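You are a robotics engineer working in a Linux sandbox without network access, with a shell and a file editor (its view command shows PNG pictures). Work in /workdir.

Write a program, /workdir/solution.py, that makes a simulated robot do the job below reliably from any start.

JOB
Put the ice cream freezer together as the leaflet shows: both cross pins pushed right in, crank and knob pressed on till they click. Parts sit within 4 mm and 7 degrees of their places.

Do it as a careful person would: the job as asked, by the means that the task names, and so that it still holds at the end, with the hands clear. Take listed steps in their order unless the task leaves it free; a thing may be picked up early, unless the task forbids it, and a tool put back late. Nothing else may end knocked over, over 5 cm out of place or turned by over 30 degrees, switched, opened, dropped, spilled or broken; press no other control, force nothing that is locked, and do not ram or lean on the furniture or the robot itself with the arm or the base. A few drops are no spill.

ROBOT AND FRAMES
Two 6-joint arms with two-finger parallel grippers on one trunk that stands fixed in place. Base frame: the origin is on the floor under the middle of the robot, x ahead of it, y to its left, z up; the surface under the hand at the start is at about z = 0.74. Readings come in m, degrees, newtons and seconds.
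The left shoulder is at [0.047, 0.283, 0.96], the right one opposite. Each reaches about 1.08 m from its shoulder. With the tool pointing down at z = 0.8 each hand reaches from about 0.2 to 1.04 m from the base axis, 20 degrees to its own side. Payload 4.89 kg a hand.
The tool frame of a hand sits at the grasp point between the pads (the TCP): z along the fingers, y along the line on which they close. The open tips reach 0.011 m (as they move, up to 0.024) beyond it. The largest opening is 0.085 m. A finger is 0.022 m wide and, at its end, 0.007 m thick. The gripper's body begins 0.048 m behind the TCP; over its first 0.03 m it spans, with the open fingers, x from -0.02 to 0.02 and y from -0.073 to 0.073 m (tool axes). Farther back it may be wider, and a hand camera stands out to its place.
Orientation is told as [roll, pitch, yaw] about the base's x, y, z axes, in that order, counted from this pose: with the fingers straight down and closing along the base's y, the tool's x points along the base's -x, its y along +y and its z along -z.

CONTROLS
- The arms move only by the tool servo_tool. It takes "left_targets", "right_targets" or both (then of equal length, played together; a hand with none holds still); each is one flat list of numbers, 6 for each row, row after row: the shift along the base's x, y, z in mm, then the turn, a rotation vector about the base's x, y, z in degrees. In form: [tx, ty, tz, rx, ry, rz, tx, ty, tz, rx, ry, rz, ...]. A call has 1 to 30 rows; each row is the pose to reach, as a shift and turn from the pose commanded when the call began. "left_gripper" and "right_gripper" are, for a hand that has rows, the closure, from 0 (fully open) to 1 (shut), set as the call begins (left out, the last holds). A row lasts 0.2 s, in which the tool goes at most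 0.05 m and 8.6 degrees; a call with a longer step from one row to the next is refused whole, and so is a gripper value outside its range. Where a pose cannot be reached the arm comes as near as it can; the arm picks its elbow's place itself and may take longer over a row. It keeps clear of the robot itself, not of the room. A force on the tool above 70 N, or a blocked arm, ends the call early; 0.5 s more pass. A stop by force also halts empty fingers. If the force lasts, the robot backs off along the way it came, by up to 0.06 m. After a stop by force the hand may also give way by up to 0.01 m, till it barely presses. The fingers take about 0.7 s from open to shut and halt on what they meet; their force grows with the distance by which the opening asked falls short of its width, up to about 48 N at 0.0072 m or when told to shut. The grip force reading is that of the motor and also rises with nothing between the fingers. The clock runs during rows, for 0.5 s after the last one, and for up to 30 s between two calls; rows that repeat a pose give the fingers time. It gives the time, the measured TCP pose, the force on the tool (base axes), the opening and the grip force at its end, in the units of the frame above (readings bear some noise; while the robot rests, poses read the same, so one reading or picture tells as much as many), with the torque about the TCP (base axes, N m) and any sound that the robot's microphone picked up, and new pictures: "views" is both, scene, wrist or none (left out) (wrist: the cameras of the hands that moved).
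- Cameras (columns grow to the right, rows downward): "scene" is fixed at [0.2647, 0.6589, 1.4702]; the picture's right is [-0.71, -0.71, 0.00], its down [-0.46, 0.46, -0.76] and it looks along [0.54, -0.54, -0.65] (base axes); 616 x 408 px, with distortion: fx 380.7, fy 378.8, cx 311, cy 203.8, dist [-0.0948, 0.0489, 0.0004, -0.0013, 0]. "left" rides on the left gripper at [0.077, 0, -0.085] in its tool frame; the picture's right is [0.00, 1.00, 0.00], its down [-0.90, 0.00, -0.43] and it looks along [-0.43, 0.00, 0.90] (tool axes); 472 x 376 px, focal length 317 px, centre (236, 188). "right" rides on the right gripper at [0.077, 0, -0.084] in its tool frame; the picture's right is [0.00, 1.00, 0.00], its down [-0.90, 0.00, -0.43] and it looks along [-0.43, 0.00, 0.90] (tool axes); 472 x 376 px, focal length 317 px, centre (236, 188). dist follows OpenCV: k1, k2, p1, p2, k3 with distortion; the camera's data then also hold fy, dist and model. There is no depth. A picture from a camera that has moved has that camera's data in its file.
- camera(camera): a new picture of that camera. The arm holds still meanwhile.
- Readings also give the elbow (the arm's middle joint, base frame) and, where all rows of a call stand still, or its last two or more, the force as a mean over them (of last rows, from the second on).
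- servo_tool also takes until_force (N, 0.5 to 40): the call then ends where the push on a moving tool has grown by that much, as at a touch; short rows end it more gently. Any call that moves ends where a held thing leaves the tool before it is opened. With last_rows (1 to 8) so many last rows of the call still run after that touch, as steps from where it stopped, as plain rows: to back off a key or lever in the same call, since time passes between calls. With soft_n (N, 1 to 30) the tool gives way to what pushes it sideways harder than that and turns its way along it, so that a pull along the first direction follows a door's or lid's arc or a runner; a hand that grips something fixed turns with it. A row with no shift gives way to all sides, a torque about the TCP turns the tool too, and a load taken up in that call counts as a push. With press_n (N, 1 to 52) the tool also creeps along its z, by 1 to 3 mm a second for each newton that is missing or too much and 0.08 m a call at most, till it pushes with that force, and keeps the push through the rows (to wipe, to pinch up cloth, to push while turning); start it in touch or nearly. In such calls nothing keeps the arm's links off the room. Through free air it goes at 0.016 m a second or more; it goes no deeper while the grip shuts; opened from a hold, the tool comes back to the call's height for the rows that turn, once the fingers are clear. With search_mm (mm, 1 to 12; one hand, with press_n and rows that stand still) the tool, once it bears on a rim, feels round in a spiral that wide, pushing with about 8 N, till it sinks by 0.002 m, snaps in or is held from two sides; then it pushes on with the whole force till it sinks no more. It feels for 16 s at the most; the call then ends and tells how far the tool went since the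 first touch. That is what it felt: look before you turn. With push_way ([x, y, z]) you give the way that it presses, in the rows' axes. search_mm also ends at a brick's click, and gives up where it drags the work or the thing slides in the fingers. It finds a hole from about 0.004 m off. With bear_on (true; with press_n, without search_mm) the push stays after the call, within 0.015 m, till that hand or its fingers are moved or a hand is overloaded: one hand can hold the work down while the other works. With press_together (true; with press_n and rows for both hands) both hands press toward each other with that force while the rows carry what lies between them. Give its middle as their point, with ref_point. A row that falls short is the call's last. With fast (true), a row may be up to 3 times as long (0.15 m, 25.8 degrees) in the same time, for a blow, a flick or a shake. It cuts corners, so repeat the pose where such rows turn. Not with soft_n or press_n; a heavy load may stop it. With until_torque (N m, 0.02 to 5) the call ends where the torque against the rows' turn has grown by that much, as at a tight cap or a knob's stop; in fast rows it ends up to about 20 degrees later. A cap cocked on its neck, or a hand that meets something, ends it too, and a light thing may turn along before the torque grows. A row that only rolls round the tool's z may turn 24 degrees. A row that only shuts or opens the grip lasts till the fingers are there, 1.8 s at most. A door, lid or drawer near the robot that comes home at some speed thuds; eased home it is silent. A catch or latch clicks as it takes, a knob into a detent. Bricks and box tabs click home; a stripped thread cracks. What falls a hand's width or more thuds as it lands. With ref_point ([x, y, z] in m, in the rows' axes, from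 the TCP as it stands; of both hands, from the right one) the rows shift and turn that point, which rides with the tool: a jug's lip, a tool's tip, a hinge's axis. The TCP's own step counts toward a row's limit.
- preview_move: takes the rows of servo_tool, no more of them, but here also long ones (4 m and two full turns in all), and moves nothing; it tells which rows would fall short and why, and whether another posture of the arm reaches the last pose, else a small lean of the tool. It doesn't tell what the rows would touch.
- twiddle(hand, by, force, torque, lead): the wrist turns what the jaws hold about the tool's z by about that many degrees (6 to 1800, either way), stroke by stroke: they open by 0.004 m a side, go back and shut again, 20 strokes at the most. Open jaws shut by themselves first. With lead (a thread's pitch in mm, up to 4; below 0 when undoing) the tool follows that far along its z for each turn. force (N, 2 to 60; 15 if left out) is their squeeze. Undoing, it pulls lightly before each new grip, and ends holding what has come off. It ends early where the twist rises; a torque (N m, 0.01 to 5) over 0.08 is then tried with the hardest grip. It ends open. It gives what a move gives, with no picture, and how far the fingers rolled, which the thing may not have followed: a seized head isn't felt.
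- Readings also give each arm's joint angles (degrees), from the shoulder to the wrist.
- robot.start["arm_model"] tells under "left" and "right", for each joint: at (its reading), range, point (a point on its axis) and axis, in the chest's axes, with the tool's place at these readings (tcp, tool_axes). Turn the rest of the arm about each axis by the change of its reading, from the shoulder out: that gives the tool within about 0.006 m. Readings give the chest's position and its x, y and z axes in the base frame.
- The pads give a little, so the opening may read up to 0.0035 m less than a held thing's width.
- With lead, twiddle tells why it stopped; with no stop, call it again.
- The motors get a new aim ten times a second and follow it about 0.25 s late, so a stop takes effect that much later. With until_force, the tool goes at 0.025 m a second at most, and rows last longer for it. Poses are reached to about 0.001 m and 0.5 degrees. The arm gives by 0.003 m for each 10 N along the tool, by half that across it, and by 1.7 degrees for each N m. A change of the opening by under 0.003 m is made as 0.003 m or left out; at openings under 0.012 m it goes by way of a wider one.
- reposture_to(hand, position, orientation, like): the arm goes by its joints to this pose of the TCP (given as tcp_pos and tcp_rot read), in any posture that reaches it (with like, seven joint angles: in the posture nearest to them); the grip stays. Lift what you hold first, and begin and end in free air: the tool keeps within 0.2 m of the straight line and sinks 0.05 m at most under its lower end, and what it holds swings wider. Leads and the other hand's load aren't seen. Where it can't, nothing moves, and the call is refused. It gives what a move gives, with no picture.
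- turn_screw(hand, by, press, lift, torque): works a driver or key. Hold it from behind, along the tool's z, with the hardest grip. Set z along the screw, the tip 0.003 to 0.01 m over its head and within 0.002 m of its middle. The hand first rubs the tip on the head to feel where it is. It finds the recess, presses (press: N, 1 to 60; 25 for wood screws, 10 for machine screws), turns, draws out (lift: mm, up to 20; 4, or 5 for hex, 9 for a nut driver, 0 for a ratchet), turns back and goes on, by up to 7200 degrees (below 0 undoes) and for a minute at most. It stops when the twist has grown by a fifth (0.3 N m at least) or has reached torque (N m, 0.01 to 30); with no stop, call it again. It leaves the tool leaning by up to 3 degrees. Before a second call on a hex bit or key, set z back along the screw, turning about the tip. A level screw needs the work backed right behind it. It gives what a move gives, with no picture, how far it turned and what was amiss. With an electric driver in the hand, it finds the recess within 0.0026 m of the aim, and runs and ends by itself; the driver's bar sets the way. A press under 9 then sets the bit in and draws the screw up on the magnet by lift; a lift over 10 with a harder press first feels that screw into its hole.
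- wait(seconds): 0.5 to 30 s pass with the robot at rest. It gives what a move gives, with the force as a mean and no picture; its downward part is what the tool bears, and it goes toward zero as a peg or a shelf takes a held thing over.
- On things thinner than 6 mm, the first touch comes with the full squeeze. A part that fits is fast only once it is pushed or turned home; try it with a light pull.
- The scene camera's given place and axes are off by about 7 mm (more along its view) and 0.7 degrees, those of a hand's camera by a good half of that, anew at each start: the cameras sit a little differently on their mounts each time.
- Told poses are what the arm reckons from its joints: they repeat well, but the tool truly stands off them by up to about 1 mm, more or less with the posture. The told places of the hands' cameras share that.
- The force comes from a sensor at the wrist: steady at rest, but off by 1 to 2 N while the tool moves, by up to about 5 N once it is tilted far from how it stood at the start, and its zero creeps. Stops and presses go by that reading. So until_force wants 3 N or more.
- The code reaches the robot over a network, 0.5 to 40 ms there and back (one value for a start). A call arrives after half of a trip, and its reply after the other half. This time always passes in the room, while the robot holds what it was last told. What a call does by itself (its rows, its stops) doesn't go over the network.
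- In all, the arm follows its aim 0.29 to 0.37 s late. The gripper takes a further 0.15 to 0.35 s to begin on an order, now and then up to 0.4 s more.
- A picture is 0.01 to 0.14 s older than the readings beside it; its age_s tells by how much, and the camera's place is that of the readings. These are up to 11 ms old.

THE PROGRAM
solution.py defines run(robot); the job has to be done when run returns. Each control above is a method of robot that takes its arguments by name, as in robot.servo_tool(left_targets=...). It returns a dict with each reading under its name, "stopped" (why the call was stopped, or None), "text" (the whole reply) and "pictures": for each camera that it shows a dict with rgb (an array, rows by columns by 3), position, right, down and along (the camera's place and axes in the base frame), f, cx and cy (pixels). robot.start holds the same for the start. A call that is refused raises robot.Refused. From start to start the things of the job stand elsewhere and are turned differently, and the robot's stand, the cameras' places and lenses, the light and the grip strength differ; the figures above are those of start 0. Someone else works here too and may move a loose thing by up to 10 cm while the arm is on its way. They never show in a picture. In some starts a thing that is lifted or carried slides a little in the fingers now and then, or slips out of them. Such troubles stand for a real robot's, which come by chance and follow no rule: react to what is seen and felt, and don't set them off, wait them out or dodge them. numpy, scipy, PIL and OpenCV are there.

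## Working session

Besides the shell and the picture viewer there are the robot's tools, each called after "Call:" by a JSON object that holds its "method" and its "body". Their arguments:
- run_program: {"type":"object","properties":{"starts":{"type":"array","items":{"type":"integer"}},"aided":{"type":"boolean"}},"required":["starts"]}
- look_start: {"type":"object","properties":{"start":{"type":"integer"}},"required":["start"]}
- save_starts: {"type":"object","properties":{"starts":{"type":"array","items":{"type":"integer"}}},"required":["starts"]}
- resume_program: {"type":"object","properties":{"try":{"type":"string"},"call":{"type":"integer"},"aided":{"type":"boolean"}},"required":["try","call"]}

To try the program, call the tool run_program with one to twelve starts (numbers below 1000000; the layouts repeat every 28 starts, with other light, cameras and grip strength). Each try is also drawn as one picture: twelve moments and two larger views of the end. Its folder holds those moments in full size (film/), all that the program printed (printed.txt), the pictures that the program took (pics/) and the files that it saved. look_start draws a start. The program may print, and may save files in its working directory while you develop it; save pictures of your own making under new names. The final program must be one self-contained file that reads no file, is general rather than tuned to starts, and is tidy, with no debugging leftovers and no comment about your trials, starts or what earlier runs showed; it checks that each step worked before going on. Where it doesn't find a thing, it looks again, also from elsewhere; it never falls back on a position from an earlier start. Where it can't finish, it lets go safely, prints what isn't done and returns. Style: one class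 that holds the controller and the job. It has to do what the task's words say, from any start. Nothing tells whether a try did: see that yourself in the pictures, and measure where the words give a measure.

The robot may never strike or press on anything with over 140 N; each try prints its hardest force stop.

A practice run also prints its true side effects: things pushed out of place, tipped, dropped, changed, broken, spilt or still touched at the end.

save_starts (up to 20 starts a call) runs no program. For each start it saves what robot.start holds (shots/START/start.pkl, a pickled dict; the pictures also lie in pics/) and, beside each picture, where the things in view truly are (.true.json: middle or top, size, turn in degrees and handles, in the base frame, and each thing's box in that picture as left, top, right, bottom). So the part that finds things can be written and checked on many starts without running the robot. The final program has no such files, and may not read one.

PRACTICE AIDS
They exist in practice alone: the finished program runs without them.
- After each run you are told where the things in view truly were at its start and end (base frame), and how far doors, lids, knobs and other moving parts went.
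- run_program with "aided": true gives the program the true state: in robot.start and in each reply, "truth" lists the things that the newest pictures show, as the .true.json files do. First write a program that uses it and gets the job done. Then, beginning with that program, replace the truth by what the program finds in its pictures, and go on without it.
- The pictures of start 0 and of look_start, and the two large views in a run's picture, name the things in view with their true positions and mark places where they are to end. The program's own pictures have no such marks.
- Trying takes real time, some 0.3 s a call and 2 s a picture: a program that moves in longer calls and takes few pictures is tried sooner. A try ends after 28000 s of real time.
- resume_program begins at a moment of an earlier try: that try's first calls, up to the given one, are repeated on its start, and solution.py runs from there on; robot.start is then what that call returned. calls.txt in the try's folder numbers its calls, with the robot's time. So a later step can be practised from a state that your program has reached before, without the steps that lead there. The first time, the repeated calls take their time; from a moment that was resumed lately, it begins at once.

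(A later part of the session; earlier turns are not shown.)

Call:
{"method": "run_program", "body": {"starts": [0,1,3,4,5,6,7,8], "aided": true}}

```text
start 0: the program ran to its end; ended at 475 s after 256 calls; force stops 0; side effects: none; picture: runs/019_start0/film.png
truly, at the start (base frame, m): ice cream freezer tub middle [1.026, 0.148, 0.828], turned 56.0 degrees; cream can middle [0.715, 0.322, 0.798], turned -132.0 degrees; freezer dasher middle [0.758, 0.118, 0.831], turned -166.0 degrees; beech paddle middle [0.909, 0.378, 0.804], turned -80.0 degrees; beech paddle middle [0.965, 0.388, 0.804], turned -80.0 degrees; can lid middle [0.67, 0.475, 0.756], turned 10.0 degrees; crank frame middle [0.923, -0.14, 0.752], turned -99.0 degrees; cross pin middle [0.688, -0.102, 0.748], turned -168.0 degrees; cross pin middle [0.811, -0.056, 0.748], turned 111.0 degrees; freezer crank middle [0.845, -0.241, 0.752], turned 97.0 degrees; crank knob middle [0.779, -0.315, 0.753], turned 3.0 degrees
truly, at the end (base frame, m): beech paddle middle [0.732, 0.346, 0.743], turned -32.0 degrees; can lid middle [0.67, 0.475, 0.756], turned 10.0 degrees; freezer crank middle [0.845, -0.241, 0.752], turned 97.0 degrees
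Trying again: the paddle 1 does not go in
Trying again: the fingers missed the paddle 1
Trying again: the fingers missed the paddle 1
Trying again: the fingers missed the paddle 1
Trying again: the fingers missed the paddle 1
Trying again: the fingers missed the paddle 1
Trying again: the fingers missed the paddle 1
Trying again: the fingers missed the paddle 1
Trying again: the fingers missed the paddle 1
Trying again: the fingers missed the paddle 1
Trying again: the fingers missed the paddle 1
Trying again: the fingers missed the paddle 1
Trying again: the fingers missed the paddle 1
Trying again: the fingers missed the paddle 1
Not finished: too many attempts
calls 256 pics 89 t 475 cpu 59

start 1: the program ran to its end; ended at 683 s after 391 calls; force stops 0; side effects: none; picture: runs/019_start1/film.png
truly, at the start (base frame, m): ice cream freezer tub middle [0.774, 0.009, 0.828], turned 12.0 degrees; cream can middle [0.862, 0.207, 0.798], turned 177.0 degrees; freezer dasher middle [0.964, 0.137, 0.831], turned 101.0 degrees; beech paddle middle [0.813, 0.362, 0.804], turned -59.0 degrees; beech paddle middle [0.861, 0.39, 0.804], turned -59.0 degrees; can lid middle [0.681, 0.336, 0.756], turned -36.0 degrees; crank frame middle [0.884, -0.317, 0.752], turned -102.0 degrees; cross pin middle [0.663, -0.154, 0.748], turned 80.0 degrees; cross pin middle [0.697, -0.223, 0.748], turned 127.0 degrees; freezer crank middle [0.775, -0.163, 0.752], turned -109.0 degrees; crank knob middle [0.742, -0.388, 0.753], turned -130.0 degrees
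truly, at the end (base frame, m): ice cream freezer tub middle [0.725, 0.042, 0.828], turned -95.0 degrees; cream can middle [0.725, 0.044, 0.812], turned 119.0 degrees; freezer dasher middle [0.725, 0.044, 0.849], turned 86.0 degrees; can lid middle [0.725, 0.044, 0.88], turned -79.0 degrees; crank frame middle [0.725, 0.043, 0.91], turned -95.0 degrees; cross pin middle [0.705, -0.044, 0.906], turned 87.0 degrees; cross pin middle [0.721, 0.131, 0.906], turned 86.0 degrees; freezer crank middle [0.723, 0.012, 0.939], turned -94.0 degrees; crank knob middle [0.72, -0.022, 0.954], turned -153.0 degrees
Trying again: the tub slipped out
Trying again: the dasher slipped out
Trying again: the pin 1 does not go in
Trying again: the pin 1 slipped out
Trying again: the pin 2 slipped out
calls 391 pics 155 t 683 cpu 78

start 3: the program ran to its end; ended at 588 s after 343 calls; force stops 10, the hardest at 110 N; side effects: none; picture: runs/019_start3/film.png
truly, at the start (base frame, m): ice cream freezer tub middle [0.931, 0.033, 0.828], turned -4.0 degrees; cream can middle [0.701, 0.295, 0.798], turned 78.0 degrees; freezer dasher middle [0.727, 0.098, 0.831], turned 29.0 degrees; beech paddle middle [0.857, 0.324, 0.804], turned -79.0 degrees; beech paddle middle [0.912, 0.334, 0.804], turned -79.0 degrees; can lid middle [0.941, 0.197, 0.756], turned -74.0 degrees; crank frame middle [0.937, -0.379, 0.752], turned 69.0 degrees; cross pin middle [0.679, -0.091, 0.748], turned -163.0 degrees; cross pin middle [0.785, -0.255, 0.748], turned -93.0 degrees; freezer crank middle [0.925, -0.201, 0.752], turned 140.0 degrees; crank knob middle [0.718, -0.346, 0.753], turned -76.0 degrees
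truly, at the end (base frame, m): ice cream freezer tub middle [0.76, -0.21, 0.828], turned -146.0 degrees; cream can middle [0.76, -0.209, 0.812], turned -21.0 degrees; freezer dasher middle [0.76, -0.209, 0.849], turned 30.0 degrees; can lid middle [0.76, -0.21, 0.879], turned 137.0 degrees; crank frame middle [0.76, -0.209, 0.91], turned 34.0 degrees; cross pin middle [0.825, -0.149, 0.906], turned 33.0 degrees; cross pin middle [0.68, -0.25, 0.906], turned -145.0 degrees; freezer crank middle [0.732, -0.225, 0.939], turned -151.0 degrees; crank knob middle [0.718, -0.346, 0.753], turned -76.0 degrees
Trying again: the pin 1 slipped out
Trying again: the pin 1 does not go in
Trying again:  the arm fell short
Trying again: the tub is not where it was
Trying again: stopped in row 14 (right hand): the force on the tool passed its limit at 74 N (the readings are from after the stop); the commanded pose is now the measured one
Trying again: stopped in row 5 (right hand): the force on the tool passed its limit at 100 N (the readings are from after the stop); the commanded pose is now the measured one
Trying again: stopped in row 5 (right hand): the force on the tool passed its limit at 85 N (the readings are from after the stop); the commanded pose is now the measured one
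Trying again: stopped in row 5 (right hand): the force on the tool passed its limit at 108 N (the readings are from after the stop); the commanded pose is now the measured one
Trying again: stopped in row 5 (right hand): the force on the tool passed its limit at 110 N (the readings are from after the stop); the commanded pose is now the measured one
Trying again: stopped in row 5 (right hand): the force on the tool passed its limit at 86 N (the readings are from after the stop); the commanded pose is now the measured one
Trying again: stopped in row 5 (right hand): the force on the tool passed its limit at 94 N (the readings are from after the stop); the commanded pose is now the measured one
Trying again: stopped in row 5 (right hand): the force on the tool passed its limit at 92 N (the readings are from after the stop); the commanded pose is now the measured one
Trying again: stopped in row 5 (right hand): the force on the tool passed its limit at 86 N (the readings are from after the stop); the commanded pose is now the measured one
Trying again: stopped in row 5 (right hand): the force on the tool passed its limit at 86 N (the readings are from after the stop); the commanded pose is now the measured one
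Not finished: too many attempts
calls 343 pics 134 t 588 cpu 67

start 4: the program ran to its end; ended at 356 s after 176 calls; force stops 0; side effects: none; picture: runs/019_start4/film.png
truly, at the start (base frame, m): ice cream freezer tub middle [0.762, 0.039, 0.828], turned 91.0 degrees; cream can middle [0.72, 0.247, 0.798], turned 1.0 degrees; freezer dasher middle [0.932, 0.229, 0.831], turned 160.0 degrees; beech paddle middle [0.918, 0.355, 0.804], turned -82.0 degrees; beech paddle middle [0.974, 0.363, 0.804], turned -82.0 degrees; can lid middle [0.764, 0.446, 0.756], turned 64.0 degrees; crank frame middle [0.861, -0.328, 0.752], turned 83.0 degrees; cross pin middle [0.738, -0.109, 0.748], turned -88.0 degrees; cross pin middle [0.747, -0.166, 0.748], turned 169.0 degrees; freezer crank middle [0.833, -0.164, 0.752], turned 138.0 degrees; crank knob middle [0.686, -0.275, 0.753], turned -84.0 degrees; paddle holder middle [0.946, 0.359, 0.758], turned -82.0 degrees
truly, at the end (base frame, m): ice cream freezer tub middle [0.78, 0.051, 0.828], turned -90.0 degrees; cream can middle [0.78, 0.051, 0.812], turned -44.0 degrees; freezer dasher middle [0.78, 0.052, 0.849], turned 92.0 degrees; beech paddle middle [0.918, 0.355, 0.804], turned -82.0 degrees; beech paddle middle [0.703, 0.318, 0.743], turned 29.0 degrees; can lid middle [0.764, 0.446, 0.756], turned 64.0 degrees; crank frame middle [0.861, -0.328, 0.752], turned 83.0 degrees; cross pin middle [0.738, -0.109, 0.748], turned -88.0 degrees; cross pin middle [0.747, -0.166, 0.748], turned 169.0 degrees; freezer crank middle [0.833, -0.164, 0.752], turned 138.0 degrees; crank knob middle [0.686, -0.275, 0.753], turned -84.0 degrees
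Trying again: the paddle 1 does not go in
Not finished: the paddle 1 is nowhere in sight
calls 176 pics 76 t 356 cpu 76

start 5: the program ran to its end; ended at 577 s after 297 calls; force stops 0; side effects: none; picture: runs/019_start5/film.png
truly, at the start (base frame, m): ice cream freezer tub middle [0.76, -0.005, 0.828], turned -128.0 degrees; cream can middle [0.727, 0.202, 0.798], turned 116.0 degrees; freezer dasher middle [0.959, 0.203, 0.831], turned 70.0 degrees; beech paddle middle [0.898, 0.334, 0.804], turned -102.0 degrees; beech paddle middle [0.953, 0.322, 0.804], turned -102.0 degrees; can lid middle [0.734, 0.429, 0.756], turned -33.0 degrees; crank frame middle [0.912, -0.316, 0.752], turned 102.0 degrees; cross pin middle [0.658, -0.186, 0.748], turned 122.0 degrees; cross pin middle [0.754, -0.261, 0.748], turned -109.0 degrees; freezer crank middle [0.833, -0.204, 0.756], turned -93.0 degrees; crank knob middle [0.761, -0.356, 0.753], turned 153.0 degrees
truly, at the end (base frame, m): ice cream freezer tub middle [0.753, -0.011, 0.828], turned -90.0 degrees; cream can middle [0.753, -0.011, 0.812], turned 120.0 degrees; can lid middle [0.752, -0.011, 0.878], turned -76.0 degrees; crank frame middle [0.752, -0.01, 0.91], turned -90.0 degrees; cross pin middle [0.739, 0.077, 0.906], turned -89.0 degrees; cross pin middle [0.74, -0.099, 0.906], turned -90.0 degrees; freezer crank middle [0.752, -0.043, 0.939], turned -90.0 degrees; crank knob middle [0.731, -0.255, 0.762], turned -180.0 degrees
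Trying again: the frame slipped out
Trying again: the tub is not where it was
Not finished: the tub is nowhere in sight
calls 297 pics 119 t 577 cpu 70

start 6: the program ran to its end; ended at 442 s after 234 calls; force stops 0; side effects: none; picture: runs/019_start6/film.png
truly, at the start (base frame, m): ice cream freezer tub middle [0.84, 0.048, 0.828], turned 16.0 degrees; cream can middle [0.767, 0.233, 0.798], turned 11.0 degrees; freezer dasher middle [0.999, 0.305, 0.831], turned -149.0 degrees; beech paddle middle [0.842, 0.343, 0.804], turned -99.0 degrees; beech paddle middle [0.898, 0.334, 0.804], turned -99.0 degrees; can lid middle [0.712, 0.35, 0.756], turned -74.0 degrees; crank frame middle [0.818, -0.396, 0.752], turned -84.0 degrees; cross pin middle [0.689, -0.133, 0.748], turned -138.0 degrees; cross pin middle [0.752, -0.286, 0.748], turned 4.0 degrees; freezer crank middle [0.804, -0.176, 0.752], turned 122.0 degrees; crank knob middle [0.698, -0.365, 0.753], turned -103.0 degrees
truly, at the end (base frame, m): ice cream freezer tub middle [0.751, 0.041, 0.828], turned -91.0 degrees; cream can middle [0.751, 0.041, 0.812], turned -37.0 degrees; freezer dasher middle [0.751, 0.042, 0.849], turned -117.0 degrees; beech paddle middle [0.842, 0.343, 0.804], turned -99.0 degrees; beech paddle middle [0.735, 0.497, 0.743], turned 0.0 degrees; can lid middle [0.712, 0.35, 0.756], turned -74.0 degrees; crank frame middle [0.818, -0.396, 0.752], turned -84.0 degrees; cross pin middle [0.689, -0.133, 0.748], turned -138.0 degrees; cross pin middle [0.752, -0.286, 0.748], turned 4.0 degrees; freezer crank middle [0.804, -0.176, 0.752], turned 122.0 degrees; crank knob middle [0.698, -0.365, 0.753], turned -103.0 degrees
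Trying again: the paddle 1 does not go in
Trying again: the fingers missed the paddle 1
Trying again: the fingers missed the paddle 1
Trying again: the fingers missed the paddle 1
Trying again: the fingers missed the paddle 1
Trying again: the fingers missed the paddle 1
Trying again: the fingers missed the paddle 1
Trying again: the fingers missed the paddle 1
Trying again: the fingers missed the paddle 1
Trying again: the fingers missed the paddle 1
Trying again: the fingers missed the paddle 1
Trying again: the fingers missed the paddle 1
Trying again: the fingers missed the paddle 1
Trying again: the fingers missed the paddle 1
Not finished: too many attempts
calls 234 pics 79 t 442 cpu 54

start 7: the program ran to its end; ended at 563 s after 313 calls; force stops 9, the hardest at 153 N; side effects: none; picture: runs/019_start7/film.png
truly, at the start (base frame, m): ice cream freezer tub middle [0.842, -0.111, 0.828], turned 77.0 degrees; cream can middle [0.632, -0.029, 0.798], turned 153.0 degrees; freezer dasher middle [0.874, 0.086, 0.831], turned -98.0 degrees; beech paddle middle [0.88, 0.241, 0.804], turned -95.0 degrees; beech paddle middle [0.936, 0.235, 0.804], turned -95.0 degrees; can lid middle [0.693, 0.193, 0.756], turned -133.0 degrees; crank frame middle [0.689, -0.563, 0.752], turned -71.0 degrees; cross pin middle [0.693, -0.177, 0.748], turned 168.0 degrees; cross pin middle [0.714, -0.293, 0.748], turned 31.0 degrees; freezer crank middle [0.723, -0.4, 0.752], turned 2.0 degrees; crank knob middle [0.634, -0.416, 0.753], turned 40.0 degrees
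truly, at the end (base frame, m): ice cream freezer tub middle [0.76, -0.215, 0.828], turned -147.0 degrees; cream can middle [0.76, -0.215, 0.812], turned 109.0 degrees; freezer dasher middle [0.76, -0.215, 0.849], turned -156.0 degrees; can lid middle [0.76, -0.214, 0.879], turned 155.0 degrees; crank frame middle [0.76, -0.215, 0.91], turned 33.0 degrees; cross pin middle [0.68, -0.252, 0.906], turned -149.0 degrees; cross pin middle [0.827, -0.156, 0.906], turned -148.0 degrees; freezer crank middle [0.731, -0.229, 0.939], turned -154.0 degrees; crank knob middle [0.634, -0.416, 0.753], turned 40.0 degrees
Trying again: the crank slipped out
Trying again:  the arm fell short
Trying again: the tub is not where it was
Trying again: stopped in row 15 (right hand): the force on the tool passed its limit at 153 N (the readings are from after the stop); the commanded pose is now the measured one
Trying again: stopped in row 5 (right hand): the force on the tool passed its limit at 105 N (the readings are from after the stop); the commanded pose is now the measured one
Trying again: stopped in row 5 (right hand): the force on the tool passed its limit at 86 N (the readings are from after the stop); the commanded pose is now the measured one
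Trying again: stopped in row 5 (right hand): the force on the tool passed its limit at 111 N (the readings are from after the stop); the commanded pose is now the measured one
Trying again: stopped in row 5 (right hand): the force on the tool passed its limit at 114 N (the readings are from after the stop); the commanded pose is now the measured one
Trying again: stopped in row 5 (right hand): the force on the tool passed its limit at 110 N (the readings are from after the stop); the commanded pose is now the measured one
Trying again: stopped in row 5 (right hand): the force on the tool passed its limit at 113 N (the readings are from after the stop); the commanded pose is now the measured one
Trying again: stopped in row 5 (right hand): the force on the tool passed its limit at 95 N (the readings are from after the stop); the commanded pose is now the measured one
Trying again: stopped in row 5 (right hand): the force on the tool passed its limit at 105 N (the readings are from after the stop); the commanded pose is now the measured one
Not finished: too many attempts
calls 313 pics 119 t 563 cpu 69

start 8: the program ran to its end; ended at 312 s after 159 calls; force stops 0; side effects: none; picture: runs/019_start8/film.png
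truly, at the start (base frame, m): ice cream freezer tub middle [0.86, 0.05, 0.828], turned -82.0 degrees; cream can middle [0.732, 0.282, 0.798], turned -5.0 degrees; freezer dasher middle [0.873, 0.301, 0.831], turned -8.0 degrees; beech paddle middle [0.955, 0.401, 0.804], turned -102.0 degrees; beech paddle middle [1.01, 0.39, 0.804], turned -102.0 degrees; can lid middle [0.779, 0.524, 0.756], turned -112.0 degrees; crank frame middle [0.73, -0.228, 0.752], turned -178.0 degrees; cross pin middle [0.664, 0.022, 0.748], turned 25.0 degrees; cross pin middle [0.717, -0.155, 0.748], turned -31.0 degrees; freezer crank middle [0.857, -0.13, 0.752], turned 2.0 degrees; crank knob middle [0.833, -0.344, 0.753], turned -20.0 degrees
truly, at the end (base frame, m): ice cream freezer tub middle [0.811, 0.069, 0.828], turned -90.0 degrees; cream can middle [0.811, 0.07, 0.812], turned -46.0 degrees; freezer dasher middle [0.811, 0.07, 0.849], turned -87.0 degrees; can lid middle [0.81, 0.07, 0.878], turned -166.0 degrees; crank frame middle [0.811, 0.07, 0.91], turned -90.0 degrees; cross pin middle [0.664, 0.022, 0.748], turned 25.0 degrees; cross pin middle [0.717, -0.155, 0.748], turned -31.0 degrees; freezer crank middle [0.857, -0.13, 0.752], turned 2.0 degrees; crank knob middle [0.833, -0.344, 0.753], turned -20.0 degrees
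Trying again: there is no way to take the pin 1
Trying again: there is no way to take the pin 1
Trying again: there is no way to take the pin 1
Trying again: there is no way to take the pin 1
Trying again: there is no way to take the pin 1
Trying again: there is no way to take the pin 1
Trying again: there is no way to take the pin 1
Trying again: there is no way to take the pin 1
Trying again: there is no way to take the pin 1
Trying again: there is no way to take the pin 1
Trying again: there is no way to take the pin 1
Trying again: there is no way to take the pin 1
Trying again: there is no way to take the pin 1
Trying again: there is no way to take the pin 1
Not finished: too many attempts
calls 159 pics 64 t 312 cpu 69
```

```bash
cd /workdir; wc -l src/*.py; cat src/a_head.py src/b_models.py
```

```text
   92 src/a_head.py
  214 src/b_models.py
  311 src/c_vision.py
  169 src/d_plan.py
  256 src/e_job.py
  504 src/f_job.py
 1546 total
"""Assembles the ice cream freezer with two arms and their hand cameras.

Parts are found by matching models of them to the pictures. Every grasp is
chosen so that the part can also be set in its place with it; a part that lies
badly for that is first set down another way. Poses are 4 x 4 matrices in
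metres, the models' dimensions are in millimetres and angles are in degrees.
"""
from functools import lru_cache
from itertools import product
from types import SimpleNamespace

import cv2
import numpy as np
from scipy.spatial import cKDTree
from scipy.spatial.transform import Rotation

TABLE = 0.74
UP = np.array([0.0, 0.0, 1.0])
SIDE = {'left': 1, 'right': -1}
MAX_OPENING = 0.0853


# ---------------------------------------------------------------- poses

def unit(v):
    return np.asarray(v, float) / np.linalg.norm(v, axis=-1, keepdims=True)


def sin(angle):
    return np.sin(np.radians(angle))


def cos(angle):
    return np.cos(np.radians(angle))


def pose(position=(0, 0, 0), rotation=np.eye(3)):
    T = np.eye(4)
    T[:3, :3], T[:3, 3] = rotation, position
    return T


def turn(x=0.0, y=0.0, z=0.0):
    """The pose turned by this rotation vector."""
    return pose(rotation=cv2.Rodrigues(np.radians(np.array([x, y, z], float)))[0])


def mm(x=0.0, y=0.0, z=0.0):
    return pose(np.array([x, y, z]) / 1000)


def inverse(T):
    return pose(-T[:3, 3] @ T[:3, :3], T[:3, :3].T)


def apply(T, points):
    return np.asarray(points) @ T[:3, :3].T + T[:3, 3]


def shifted(T, shift):
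    return pose(T[:3, 3] + shift, T[:3, :3])


def difference(T, origin):
    """Shift (mm) and rotation vector, in base axes, that lead from origin to T."""
    spin = Rotation.from_matrix(T[:3, :3] @ origin[:3, :3].T).as_rotvec(degrees=True)
    return np.r_[(T[:3, 3] - origin[:3, 3]) * 1000, spin]


def stepped(T, step):
    """The converse of difference."""
    return pose(T[:3, 3] + step[:3] / 1000, turn(*step[3:])[:3, :3] @ T[:3, :3])


def gap(T, other):
    """Distance (mm) and angle between two poses."""
    return np.linalg.norm(difference(T, other).reshape(2, 3), axis=1)


DOWN = pose(rotation=np.diag([-1.0, 1.0, -1.0]))


def told_pose(reading, hand):
    rotation = Rotation.from_euler('xyz', reading[hand + '_tcp_rot'], degrees=True)
    return pose(reading[hand + '_tcp_pos'], rotation.as_matrix()) @ DOWN


def tool_pose(position, yaw=0.0, tilt=0.0):
    """Fingers down, swung forward by tilt, then turned by yaw."""
    return pose(position) @ turn(z=yaw) @ turn(y=-tilt) @ DOWN


# ---------------------------------------------------------------- models

RED, BRASS, BEECH, OAK, WALNUT, PAPER, GREY, STEEL, BLACK = range(9)


def lathe(material, profile, sides=32, phase=0.0, at=np.eye(4)):
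    """A solid of revolution from a counter-clockwise (radius, height) outline."""
    angles = (np.arange(sides) + phase) * 360 / sides
    corners = np.array([[r * cos(a), r * sin(a), z] for r, z in profile for a in angles])
    faces = [(i + j, i + (j + 1) % sides, i + sides + (j + 1) % sides, i + sides + j)
             for i in range(0, len(corners) - sides, sides) for j in range(sides)]
    return apply(at, corners / 1000)[np.array(faces)], material


def box(material, x, y, z, at=np.eye(4)):
    corners = np.array(list(product(sorted(x), sorted(y), sorted(z))))
    faces = [(0, 1, 3, 2), (4, 6, 7, 5), (0, 4, 5, 1), (2, 3, 7, 6), (0, 2, 6, 4), (1, 5, 7, 3)]
    return apply(at, corners / 1000)[np.array(faces)], material


def twice(*solids):
    """The solids and their copies half a turn round."""
    return list(solids) + [(faces * [-1, -1, 1], material) for faces, material in solids]


def make_shape(solids, rests=(np.eye(4),), period=360, anchor=(0, 0, 0), spacing=0.002):
    """Edge and surface samples of a model.

    rests: the ways it can lie on a table. period: the turn about z after which
    it looks the same, 0 if round. anchor: a spot in its main material.
    """
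    faces = np.concatenate([f for f, _ in solids])
    materials = np.concatenate([[m] * len(f) for f, m in solids])
    normals = unit(np.cross(faces[:, 2] - faces[:, 0], faces[:, 3] - faces[:, 1]))
    shared, edges, surface = {}, [], []
    for i, face in enumerate(faces):
        sides = np.roll(face, -1, 0) - face
        lengths = np.linalg.norm(sides, axis=1)
        for start, side, length in zip(face, sides, lengths):
            key = tuple(sorted(map(tuple, np.round([start, start + side], 6))))
            if length > 1e-6 and shared.setdefault(key, i) != i:
                n = max(1, int(length / spacing))
                edges += [(*(start + side * (k + 0.5) / n), *(side / n), i, shared[key]) for k in range(n)]
        n, m = np.ceil(np.maximum(lengths[:2], lengths[2:]) / (2.5 * spacing)).astype(int)
        for u, v in product((np.arange(n) + 0.5) / n, (np.arange(m) + 0.5) / m):
            surface.append((*(np.array([1 - u, u, u, 1 - u]) * [1 - v, 1 - v, v, v] @ face), i))
    edges, surface = np.array(edges), np.array(surface)
    between, on_face = edges[:, 6:].astype(int), surface[:, 3].astype(int)
    sharp = np.prod(normals[between], axis=1).sum(1) < 0.85
    corners = np.unique(faces.reshape(-1, 3).round(6), axis=0)
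    cloud = np.vstack([edges[sharp, :3], surface[:, :3]])
    cloud = cloud[np.unique((cloud / (1.5 * spacing)).round(), axis=0, return_index=True)[1]]
    middle = (corners.min(0) + corners.max(0)) / 2
    return SimpleNamespace(
        solids=solids, faces=faces, normals=normals, corners=corners, cloud=cloud, middle=middle,
        radius=np.linalg.norm(corners - middle, axis=1).max(),
        edge=edges[:, :3], along=edges[:, 3:6], between=between, sharp=sharp,
        skin=surface[:, :3], skin_normal=normals[on_face], skin_material=materials[on_face],
        rests=[shifted(rest, -UP * apply(rest, corners)[:, 2].min()) for rest in rests],
        period=period, anchor=np.array(anchor) / 1000, material=solids[0][1], sights={})


def tub_solids():
    def wall(z):
        return 77.7 + 11.4 * z / 135.2

    def band(material, low, high):
        outline = [(wall(low), low), (wall(low) + 0.7, low), (wall(high) + 0.7, high), (wall(high), high)]
        return lathe(material, outline, 16, 0.5)

    staves = [(0, 0), (wall(0), 0), (wall(135.2), 135.2), (wall(135.2) - 10, 135.2), (wall(14) - 10, 14), (0, 14)]
    return [lathe(OAK, staves, 16, 0.5), lathe(STEEL, [(46, 14), (46, 25), (42.5, 25), (42.5, 14)]),
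            band(STEEL, 20.6, 34.6), band(STEEL, 101.6, 114.7)] + twice(
        box(STEEL, (77, 99.3), (-20.5, 20.5), (136, 158)), box(STEEL, (99.3, 104), (-20.5, 20.5), (150, 176)),
        box(STEEL, (77, 99.3), (13, 20.5), (158, 176)), box(STEEL, (77, 99.3), (-20.5, -13), (158, 176)),
        box(STEEL, (84.7, 91.7), (20.45, 20.55), (162.8, 169.8)),
        box(STEEL, (84.7, 91.7), (-20.55, -20.45), (162.8, 169.8)),
        box(STEEL, (88, 92.4), (-12, 12), (102, 136)))


def dasher_solids():
    return [lathe(STEEL, [(28.8, 0), (34, 0), (34, 4.5), (28.8, 4.5), (28.8, 0)]),
            lathe(STEEL, [(4.9, 4.5), (4.9, 179), (3.4, 182), (0, 182)], 24),
            box(STEEL, (-28.8, 28.8), (-4.9, 4.9), (0, 4.5)), box(STEEL, (-13, 13), (-3, 3), (68, 79))] + twice(
        box(STEEL, (13, 15.5), (-6.4, 6.4), (60, 84)), box(STEEL, (31, 33.5), (-6.4, 6.4), (60, 84)),
        box(STEEL, (15.5, 31), (4.2, 6.4), (60, 84)), box(STEEL, (15.5, 31), (-6.4, -4.2), (60, 84)))


@lru_cache(None)
def shape_of(kind):
    upright, lying, inverted = np.eye(4), turn(x=90), turn(x=180)
    if kind == 'tub':
        return make_shape(tub_solids(), period=180, anchor=(0, 0, 100), spacing=0.0025)
    if kind == 'can':
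        return make_shape([lathe(GREY, [(39, 116), (36, 116), (36, 4), (0, 4)], 48),
                           lathe(STEEL, [(0, 0), (39, 0), (39, 116), (38.9, 116)], 48)],
                          (upright, lying, inverted), 0, (0, 0, 116))
    if kind == 'dasher':
        return make_shape(dasher_solids(), [upright] + [turn(x=99.7) @ turn(z=a) for a in (0, 30, 60, 120, 150)]
                          + [turn(x=90) @ turn(z=90)], 180, (0, 0, 70))
    if kind == 'paddle':
        return make_shape([box(BEECH, (-7, 7), (-3, 3), (0, 100))], (lying, turn(y=90), upright), 180, (0, 0, 50))
    if kind == 'lid':
        outline = [(0, 0), (42.5, 0), (42.5, 12.5), (14.8, 12.5), (14.8, 32), (7.2, 32), (5.3, 30), (5.3, 12)]
        return make_shape([lathe(STEEL, outline, 48)], (upright, inverted), 0, (0, 0, 12))
    if kind == 'frame':
        hub = lathe(RED, [(0, 0), (23.9, 0), (23.9, 24), (7.4, 24), (5.3, 22), (5.3, 1)])
        return make_shape([hub] + twice(box(RED, (21.4, 99), (-10.7, 10.7), (0, 15.5)),
                                        box(RED, (84.4, 91.9), (-10.75, 10.75), (4.3, 11.7))),
                          (upright, inverted, turn(y=7.7) @ lying), 180, (0, 0, 16))
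    if kind == 'pin':
        return make_shape([lathe(BRASS, [(0, -20), (9, -20), (9, 0), (0, 0)], 8, 0.5),
                           lathe(STEEL, [(2.7, 0), (2.7, 34.6), (0.9, 38), (0, 38)], 16)],
                          (lying, upright), 45, (0, 0, -10))
    if kind == 'crank':
        hub = [(5.2, 15), (5.2, 1.5), (6.7, 0), (12.7, 0), (12.7, 20), (8, 24), (0, 24)]
        return make_shape([lathe(RED, hub), box(RED, (11.2, 56.7), (-6, 6), (0.2, 8.6)),
                           lathe(RED, [(0, 0), (11, 0), (11, 9), (0, 9)], 24, at=mm(x=66)),
                           lathe(STEEL, [(3.8, 9), (3.8, 33), (0, 33)], 16, at=mm(x=66))],
                          (upright, turn(y=1.5) @ lying, turn(y=1.5) @ turn(x=-90)), anchor=(0, 0, 10))
    if kind == 'knob':
        outline = [(4.2, 15), (4.2, 1.2), (5.4, 0), (11.2, 0), (11.2, 24.5), (14, 33.7), (12.3, 41), (5.6, 45), (0, 45)]
        return make_shape([lathe(BEECH, outline, 24)], (turn(x=84.8), upright), 0, (0, 0, 25))
    if kind == 'holder':
        return make_shape([box(WALNUT, (-29.5, 29.5), (-50, 50), (0, 14))]
                          + twice(box(WALNUT, (-12.6, 12.6), (19.5, 36.5), (14, 35.5))), period=180, anchor=(0, 0, 14))
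    if kind == 'leaflet':
        return make_shape([box(PAPER, (-210, 210), (0, 3), (0, 305), turn(x=-30))],
                          anchor=(0, 25, 43), spacing=0.005)
    raise KeyError(kind)


def levelled(shape, T, floor):
    """The nearest pose in which the shape rests on a level floor."""
    up = max((rest[2, :3] for rest in shape.rests), key=T[2, :3].dot)
    T = stepped(T, np.r_[0, 0, 0, np.degrees(np.cross(T[:3, :3] @ up, UP))])
    return shifted(T, UP * (floor - apply(T, shape.corners)[:, 2].min()))


def fingertip(opening):
    """How far the fingertips reach beyond the TCP at this opening."""
    return np.sqrt(0.0575 ** 2 - (opening / 2 - 0.0057) ** 2) - 0.033


@lru_cache(None)
def hand_boxes(opening_mm):
    """The hand in its tool frame as (x, y, z spans, pose); the two pads come first."""
    def link(start, end, half_width):
        dy, dz = np.subtract(end, start)
        return ((-half_width, half_width), (-6, 6), (-6, np.hypot(dy, dz) + 6),
                mm(0, *start) @ turn(x=-np.degrees(np.arctan2(dy, dz))))

    inner, tip, level = opening_mm / 2, 1000 * fingertip(opening_mm / 1000), np.eye(4)
    drive = 46 * (1 - opening_mm / 85.4) - 11
    knuckle, wrist = (30.6 + 32 * cos(drive), -83.5 + 32 * sin(drive)), (inner + 7.5, tip - 44.5)
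    heel = (inner + 25.5, tip - 51)
    finger = [((-11, 11), (inner, inner + 7.5), (tip - 37.5, tip), level),
              ((-8, 8), (inner + 7, inner + 14), (tip - 40, tip - 7), level),
              link(wrist, heel, 14), link((13.2, -77.5), wrist, 19.5), link(knuckle, heel, 14),
              link((30.6, -83.5), knuckle, 7)]
    body = [((-20, 20), (-36, 36), (-90, -65), level), ((-36, 36), (-43, 43), (-115, -88), level),
            ((-39, 39), (-39, 39), (-200, -105), level), ((-56, -30), (-21, 21), (-126, -80), level),
            ((-15, 15), (-15, 15), (-28, 2), mm(77, 0, -85) @ turn(y=-25.5)),
            ((30, 90), (-8, 8), (-128, -100), level)]
    return [(x, y, z, side @ at) for x, y, z, at in finger for side in (level, turn(z=180))] + body


def pad_edges(opening):
    """The finger pads' edges that stand out against the table, in the tool frame."""
    inner, tip = 500 * opening + 0.15, 1000 * fingertip(opening)
    lines = [((-11, inner, tip - 28), (-11, inner, tip - 5)), ((-7, inner, tip - 0.5), (7, inner, tip - 0.5)),
             ((10, inner + 1.5, tip - 2), (10, inner + 5.5, tip - 2))]
    points = np.array([np.linspace(*line, 12) * [1, side, 1] for line in lines for side in (1, -1)]) / 1000
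    return SimpleNamespace(edge=points.reshape(-1, 3), along=np.gradient(points, axis=1).reshape(-1, 3))


def hidden(shape, eye, points):
    """Which points the shape hides from the eye, all in the shape's own frame."""
    rays, faces = points - eye, shape.faces - eye
    depth = (faces[:, 0] * shape.normals).sum(1)
    front = depth < 0
    faces, reach = faces[front], 1 - 0.0006 / np.linalg.norm(rays, axis=1, keepdims=True)
    covered = rays * reach @ shape.normals[front].T < depth[front]
    for wall in np.cross(faces, np.roll(faces, -1, 1)).transpose(1, 0, 2):
        covered &= rays @ wall.T <= 1e-14
    return covered.any(1)


def in_sight(shape, eye):
    """Visible edge samples, which of them are outline, and some visible surface samples."""
    facing = np.einsum('ij,ikj->ik', shape.edge - eye, shape.normals[shape.between]) < 0
    outline = facing[:, 0] != facing[:, 1]
    edge = np.flatnonzero(outline | shape.sharp & facing[:, 0])
    edge = edge[~hidden(shape, eye, shape.edge[edge])]
    skin = thinned(np.flatnonzero((unit(eye - shape.skin) * shape.skin_normal).sum(1) > 0.3), 200)
    return edge, outline[edge], skin[~hidden(shape, eye, shape.skin[skin])]


def roughly_in_sight(shape, eye):
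    """As in_sight, but remembered for similar viewpoints."""
    offset = eye - shape.middle
    key = (*np.round(unit(offset) * 6), round(2 * np.log(np.linalg.norm(offset))))
    if key not in shape.sights:
        shape.sights[key] = in_sight(shape, eye)
    return shape.sights[key]


def thinned(items, count):
    """At most count of the items, evenly scattered."""
    if len(items) <= count:
        return items
    return items[(np.arange(count) * 0.618034 % 1 * len(items)).astype(int)]
```

```bash
cd /workdir; cat src/c_vision.py
```

```text
# ---------------------------------------------------------------- vision

ORIENTATIONS = 8
ON_TABLE = np.array([30, 30, 0.4, 0.3, 0.3, 30])


def blur(image, sigma):
    return cv2.GaussianBlur(image, (0, 0), sigma)


def ramp(value, none, full):
    return np.clip((value - none) / (full - none), 0, 1)


def colour_maps(rgb):
    """For each material, how like it each pixel is; last, how like the table."""
    smooth = blur(rgb, 0.8)
    red, green, blue = np.log(smooth + 12).transpose(2, 0, 1)
    warm, cold = red - green, blue - green
    yellow = (abs(warm - 0.08) < 0.12) & (cold < -0.28) & (cold > -0.9) & (smooth[..., 1] > 60)
    table_warm, table_cold = (np.median(warm[yellow]), np.median(cold[yellow])) if yellow.mean() > 0.02 else (0.09, -0.6)
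    warm, tint = warm - table_warm, cold / table_cold
    maps = np.zeros((BLACK + 2, *warm.shape), np.float32)
    maps[RED] = ramp(warm, 0.4, 0.6) * ramp(tint, 0.9, 0.6)
    maps[BRASS] = ramp(tint, 1.3, 1.7) * ramp(warm, 0.0, 0.06) * ramp(warm, 0.5, 0.35)
    maps[BEECH] = ramp(warm, 0.06, 0.12) * ramp(warm, 0.45, 0.32) * ramp(tint, 0.4, 0.6) * ramp(tint, 1.5, 1.2)
    maps[OAK] = ramp(warm, 0.08, 0.16) * ramp(warm, 0.8, 0.6) * ramp(tint, 0.5, 0.7)
    maps[WALNUT] = ramp(warm, 0.08, 0.2) * ramp(warm, 0.7, 0.55) * ramp(tint, 0.9, 0.6)
    maps[GREY] = maps[STEEL] = ramp(tint, 0.6, 0.35) * ramp(warm, 0.15, 0.05)
    maps[PAPER] = maps[GREY] * ramp(smooth[..., 1], 50, 90)
    maps[BLACK] = 1
    maps[-1] = ramp(abs(warm), 0.12, 0.07) * ramp(abs(tint - 1), 0.45, 0.3)
    return maps


def camera_pose(picture):
    axes = np.stack([picture['right'], picture['down'], picture['along']], 1)
    return pose(picture['position'], Rotation.from_matrix(axes).as_matrix())


def make_view(picture, hand, tool, opening):
    """A hand camera's picture, with what the matching needs."""
    rgb = np.asarray(picture['rgb'], np.float32)
    red, green, blue = np.sqrt(rgb + 8).transpose(2, 0, 1)
    image = np.dstack([blur((red + green + blue) / 1.7, 0.6), blur(2.5 * (red - green), 0.9), blur(blue - green, 0.9)])
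    dy, dx = np.gradient(image, axis=(0, 1))
    told = camera_pose(picture)
    floor = max(0.08, 2 * np.median(np.sqrt((dx ** 2 + dy ** 2).sum(2))))
    return SimpleNamespace(hand=hand, tool=tool, opening=opening, told=told, camera=told, image=image, floor=floor,
                           colours=colour_maps(rgb), focal=picture['f'], free=None, evidence=None, rgb=rgb,
                           centre=np.array([picture['cx'], picture['cy']]) - 0.5)


def mount(view, correction):
    """Applies a camera's mounting correction and masks the fingers."""
    view.camera = view.told @ correction
    fingers = np.zeros(view.image.shape[:2], np.uint8)
    for x, y, z, at in hand_boxes(round(view.opening * 1000))[:12]:
        paint(fingers, view, box(BLACK, x, y, z, at)[0], view.tool)
    view.free = cv2.dilate(fingers, np.ones((9, 9), np.uint8)) == 0
    view.free[[0, 1, -2, -1]] = view.free[:, [0, 1, -2, -1]] = False


def project(view, points):
    local = (points - view.camera[:3, 3]) @ view.camera[:3, :3]
    return local[..., :2] / np.maximum(local[..., 2:], 0.004) * view.focal + view.centre


def paint(mask, view, faces, T):
    points = apply(T, faces)
    ahead = ((points - view.camera[:3, 3]) @ view.camera[:3, 2]).max(1) > 0.02
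    for polygon in project(view, points[ahead]):
        cv2.fillConvexPoly(mask, polygon.round().astype(np.int32), 1)


def pixel(view, spots):
    """Row and column of each spot; spots outside land on the picture's masked border."""
    rows, columns = view.free.shape
    return (np.clip(spots[..., 1] + 0.5, 0, rows - 1).astype(int),
            np.clip(spots[..., 0] + 0.5, 0, columns - 1).astype(int))


def unobstructed(view, points, others):
    """Which points are in the picture and behind neither the fingers nor other things."""
    seen = view.free[pixel(view, project(view, points))]
    eye = view.camera[:3, 3]
    for other in others:
        rays, middle = points - eye, apply(other.pose, other.shape.middle) - eye
        nearest = rays * np.clip(rays @ middle / (rays * rays).sum(1), 0, 1)[:, None]
        near = np.flatnonzero(seen & (np.linalg.norm(nearest - middle, axis=1) < other.shape.radius))
        if len(near):
            back = inverse(other.pose)
            seen[near] = ~hidden(other.shape, apply(back, eye), apply(back, points[near]))
    return seen


def samples(view, shape, T, others):
    """The model's edge samples, their outline flags and its surface samples that this view shows."""
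    if not view.free[pixel(view, project(view, apply(T, thinned(shape.cloud, 60))))].any():
        return np.zeros(0, int), np.zeros(0, bool), np.zeros(0, int)
    edge, outline, skin = in_sight(shape, apply(inverse(T), view.camera[:3, 3]))
    seen = unobstructed(view, apply(T, np.vstack([shape.edge[edge], shape.skin[skin]])), others)
    return edge[seen[:len(edge)]], outline[seen[:len(edge)]], skin[seen[len(edge):]]


def measure_edges(view, points, along, reach):
    """Looks across each model edge for a picture edge, up to reach pixels away.

    Returns the edge's normal and length in the picture and the find's offset and strength.
    """
    spots = project(view, points)
    tangent = project(view, points + along) - spots
    length = np.linalg.norm(tangent, axis=1) + 1e-9
    tangent /= length[:, None]
    normal = tangent[:, ::-1] * [1, -1]
    steps = np.arange(-reach - 1, reach + 1.1, 0.5)
    profile = 0
    for aside in (-1.2, 0, 1.2):
        grid = ((spots + tangent * aside)[:, None] + normal[:, None] * steps[:, None]).astype(np.float32)
        profile = profile + cv2.remap(view.image, grid, None, cv2.INTER_LINEAR, borderMode=cv2.BORDER_REPLICATE) / 3
    slope = np.linalg.norm(profile[:, 2:] - profile[:, :-2], axis=2)
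    before, peak, after, steps = slope[:, :-2], slope[:, 1:-1], slope[:, 2:], steps[2:-2]
    strength = ramp(peak, view.floor, view.floor + 0.3) * (peak > before) * (peak >= after)
    best = np.arange(len(spots)), (strength * peak ** 0.3 * np.exp(-2 * (steps / reach) ** 2)).argmax(1)
    bend = np.minimum(before[best] - 2 * peak[best] + after[best], -1e-6)
    return normal, length, steps[best[1]] + np.clip(0.25 * (before[best] - after[best]) / bend, -0.3, 0.3), strength[best]


def edge_equations(view, shape, T, edge, reach):
    """Normal equations for a step of the shape (base axes) and of the camera (own axes)."""
    points = apply(T, shape.edge[edge])
    normal, length, offset, strength = measure_edges(view, points, shape.along[edge] @ T[:3, :3].T, reach)
    local = apply(inverse(view.camera), points)
    pull = view.focal * np.c_[normal, -(normal * local[:, :2]).sum(1) / local[:, 2]] / local[:, 2:]
    world = pull @ view.camera[:3, :3].T
    jacobian = np.hstack([world / 1000, np.radians(np.cross(points - T[:3, 3], world)),
                          -pull / 1000, -np.radians(np.cross(local, pull))])
    weighted = jacobian.T * strength * np.minimum(length, 6) / 3 / (1 + (offset / (0.3 * reach)) ** 2)
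    return weighted @ jacobian, weighted @ offset


def fit(shape, T, views, others, spread=ON_TABLE, frame=None, reaches=(6, 4, 2.5), prior=None):
    """Draws a pose onto the pictures' edges.

    spread is how far (mm, degrees) it may stray from the prior, along and about the axes of frame.
    """
    prior = T if prior is None else prior
    frame = pose(prior[:3, 3]) if frame is None else frame
    lever = np.eye(6)
    lever[:3, 3:] = np.radians(np.cross(np.eye(3), 1000 * (frame[:3, 3] - prior[:3, 3]))).T
    scaled = np.kron(np.eye(2), frame[:3, :3].T) @ lever / np.reshape(spread, (6, 1))
    stiffness = scaled.T @ scaled
    for reach in reaches:
        edges = [samples(view, shape, T, others)[0] for view in views]
        for _ in range(3):
            matrix, vector = stiffness + 0.2 * np.eye(6), stiffness @ difference(prior, T)
            for view, edge in zip(views, edges):
                if len(edge):
                    m, v = edge_equations(view, shape, T, edge, reach)
                    matrix, vector = matrix + m[:6, :6], vector + v[:6]
            T = stepped(T, np.linalg.solve(matrix, vector))
    return T


def coloured(shape, T, skin):
    """Polished steel mirrors the table, except where it faces up."""
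    return skin[(shape.skin_material[skin] != STEEL) | (shape.skin_normal[skin] @ T[2, :3] > 0.7)]


def agreement(shape, T, views, others):
    """How well the pictures bear a pose out (0 to 1), and how many whole views of it they amount to."""
    edges, colours, amount = np.full(2, 1e-6), np.full(2, 1e-6), 0.0
    for view in views:
        edge, outline, skin = samples(view, shape, T, others)
        if len(edge) < 5:
            continue
        share = len(edge) / len(roughly_in_sight(shape, apply(inverse(T), view.camera[:3, 3]))[0])
        _, length, offset, strength = measure_edges(view, apply(T, shape.edge[edge]),
                                                    shape.along[edge] @ T[:3, :3].T, 3)
        weight = length * np.where(outline, 1, 0.4)
        edges += weight @ (np.minimum(1, 3 * strength) * ramp(abs(offset), 2.2, 0.8)), weight.sum()
        skin = coloured(shape, T, skin)
        if len(skin):
            spots = pixel(view, project(view, apply(T, shape.skin[skin])))
            colours += weight.sum() * np.array([view.colours[(shape.skin_material[skin], *spots)].mean(), 1])
        amount += share
    return edges[0] / edges[1] * (0.5 + 0.5 * min(1, 1.3 * colours[0] / colours[1])) * (amount > 0), amount


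def evidence_maps(view):
    """Per pixel, the vote for an edge of each direction and for each material."""
    if view.evidence is None:
        dy, dx = np.gradient(view.image, axis=(0, 1))
        power = (dx ** 2 + dy ** 2).sum(2) + 1e-9
        twist = ((dx + 1j * dy) ** 2).sum(2) / power
        strength = ramp(np.sqrt(power), view.floor, view.floor + 0.25)
        votes = []
        for k in range(ORIENTATIONS):
            aligned = ramp((twist * np.exp(-2j * np.pi * k / ORIENTATIONS)).real, 0.4, 0.9)
            votes.append(blur(cv2.dilate((aligned * strength).astype(np.float32), np.ones((3, 3), np.uint8)), 1.2))
        votes = np.array(votes) - 0.6 * np.mean(votes, 0) - 0.2
        view.evidence = np.concatenate([votes, 0.5 * view.colours[:-1] - 0.25]).astype(np.float16)
    return view.evidence


def edge_channels(view, points, along):
    tangent = project(view, points + along) - project(view, points)
    return np.round(np.arctan2(tangent[:, 0], -tangent[:, 1]) / np.pi * ORIENTATIONS).astype(int) % ORIENTATIONS


def template(view, shape, T):
    """Points of the shape, from its anchor, with the evidence map and weight of each."""
    edge, _, skin = roughly_in_sight(shape, apply(inverse(T), view.camera[:3, 3]))
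    edge, skin = thinned(edge, 70), thinned(coloured(shape, T, skin), 25)
    direction = edge_channels(view, apply(T, shape.edge[edge]), shape.along[edge] @ T[:3, :3].T)
    points = (np.vstack([shape.edge[edge], shape.skin[skin]]) - shape.anchor) @ T[:3, :3].T
    weights = np.r_[np.full(len(edge), 1 / max(len(edge), 1)), np.full(len(skin), 1 / max(len(skin), 1))]
    return points, np.r_[direction, ORIENTATIONS + shape.skin_material[skin]], weights


def unexplained(view, others):
    """The part of a picture that shows neither the fingers nor these things."""
    taken = np.zeros(view.free.shape, np.uint8)
    for other in others:
        paint(taken, view, other.shape.faces, other.pose)
    return view.free & (cv2.dilate(taken, np.ones((5, 5), np.uint8)) == 0)


def best_voted(shape, trials, views, masks, count, apart):
    """The likeliest distinct poses; a trial is a rotation with nearby places for the shape's anchor."""
    maps = [evidence_maps(view) * mask for view, mask in zip(views, masks)]
    found = []
    for rotation, places in trials:
        T = pose(-rotation @ shape.anchor, rotation)
        votes = np.zeros(len(places))
        for view, evidence in zip(views, maps):
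            if view.free[pixel(view, project(view, places[::7]))].any() or len(views) == 1:
                points, channels, weights = template(view, shape, shifted(T, places.mean(0)))
                votes += evidence[(channels, *pixel(view, project(view, places[:, None] + points)))] @ weights
        found.append((votes.max(), shifted(T, places[votes.argmax()])))
    best = []
    for _, T in sorted(found, key=lambda f: -f[0]):
        if len(best) < count and all(abs(apply(T, shape.corners) - apply(B, shape.corners)).max() > apart for B in best):
            best.append(T)
    return best


def search(shape, rests, spots, views, others, level=TABLE):
    """The best match, as (agreement, pose), of a shape that rests with its anchor over one of the spots."""
    masks = [unexplained(view, others) for view in views]
    hints = [view.colours[shape.material] if shape.material < GREY else 1 - view.colours[-1] for view in views]
    hints = [cv2.dilate(blur(hint * mask, 1), np.ones((7, 7), np.uint8)) - 0.4 * mask for hint, mask in zip(hints, masks)]
    trials = []
    for rest in rests:
        places = np.c_[spots, np.full(len(spots), level + apply(rest, shape.anchor)[2])]
        places = places[sum(hint[pixel(view, project(view, places))] for view, hint in zip(views, hints)) > 0.1]
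        period = shape.period if abs(rest[2, 2]) > 0.99 else 360
        rotations = [(turn(z=a) @ rest)[:3, :3] for a in np.arange(0, period or 1, np.clip(0.7 / shape.radius, 6, 15))]
        tiles = places[:, :2] // 0.1 @ [1, 100]
        trials += product(rotations, [places[tiles == tile] for tile in np.unique(tiles)])
    results = [(0.0, 0.0, None)]
    for T in best_voted(shape, trials, views, masks, 6, 0.02):
        T = fit(shape, T, views, others)
        score, amount = agreement(shape, T, views, others)
        results.append((score * amount / (amount + 0.15), score, T))
    return max(results, key=lambda r: r[0])[::2]


def rough_mounting(views):
    """The shift of a camera on its mount that best explains where it sees its own fingers."""
    shifts = np.array(list(product(np.arange(-10, 10.1, 0.7), np.arange(-10, 10.1, 0.7), range(-16, 17, 2)))) / 1000
    votes = np.zeros(len(shifts))
    for view in views:
        pads = pad_edges(view.opening)
        points, along = apply(view.tool, pads.edge[::2]), pads.along[::2] @ view.tool[:3, :3].T
        dark = blur(cv2.dilate(ramp(view.image[..., 0], 15, 11), np.ones((5, 5), np.uint8)), 1.5)
        spots = pixel(view, project(view, points - (shifts @ view.told[:3, :3].T)[:, None]))
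        votes += (evidence_maps(view)[(edge_channels(view, points, along), *spots)] * dark[spots]).sum(1)
    return pose(shifts[votes.argmax()])


def calibrate(views, things, mounting, reaches):
    """Refines one camera's mounting from its fingers and from things seen from several sides."""
    poses = [thing.pose for thing in things]
    for reach in reaches:
        for view in views:
            mount(view, mounting)
        edges = [[samples(view, thing.shape, T, [other for other in things if other is not thing])[0]
                  for view in views] for thing, T in zip(things, poses)]
        for _ in range(3):
            stiffness = np.r_[np.full(3, 5.0), np.full(3, 0.4), np.tile(ON_TABLE, len(things))] ** -2
            matrix = np.diag(stiffness)
            vector = stiffness * np.concatenate([difference(np.eye(4), mounting)] + [
                difference(thing.pose, T) for thing, T in zip(things, poses)])
            for k, view in enumerate(views):
                view.camera = view.told @ mounting
                m, v = edge_equations(view, pad_edges(view.opening), view.tool, slice(None), reach)
                matrix[:6, :6] += m[6:, 6:]
                vector[:6] += v[6:]
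                for i, (thing, T) in enumerate(zip(things, poses)):
                    if len(edges[i][k]):
                        m, v = edge_equations(view, thing.shape, T, edges[i][k], reach)
                        rows = np.r_[6 * i + 6:6 * i + 12, :6]
                        matrix[np.ix_(rows, rows)] += m
                        vector[rows] += v
            steps = np.linalg.solve(matrix, vector).reshape(-1, 6)
            mounting = mounting @ stepped(np.eye(4), steps[0])
            poses = [stepped(T, step) for T, step in zip(poses, steps[1:])]
    return mounting
```

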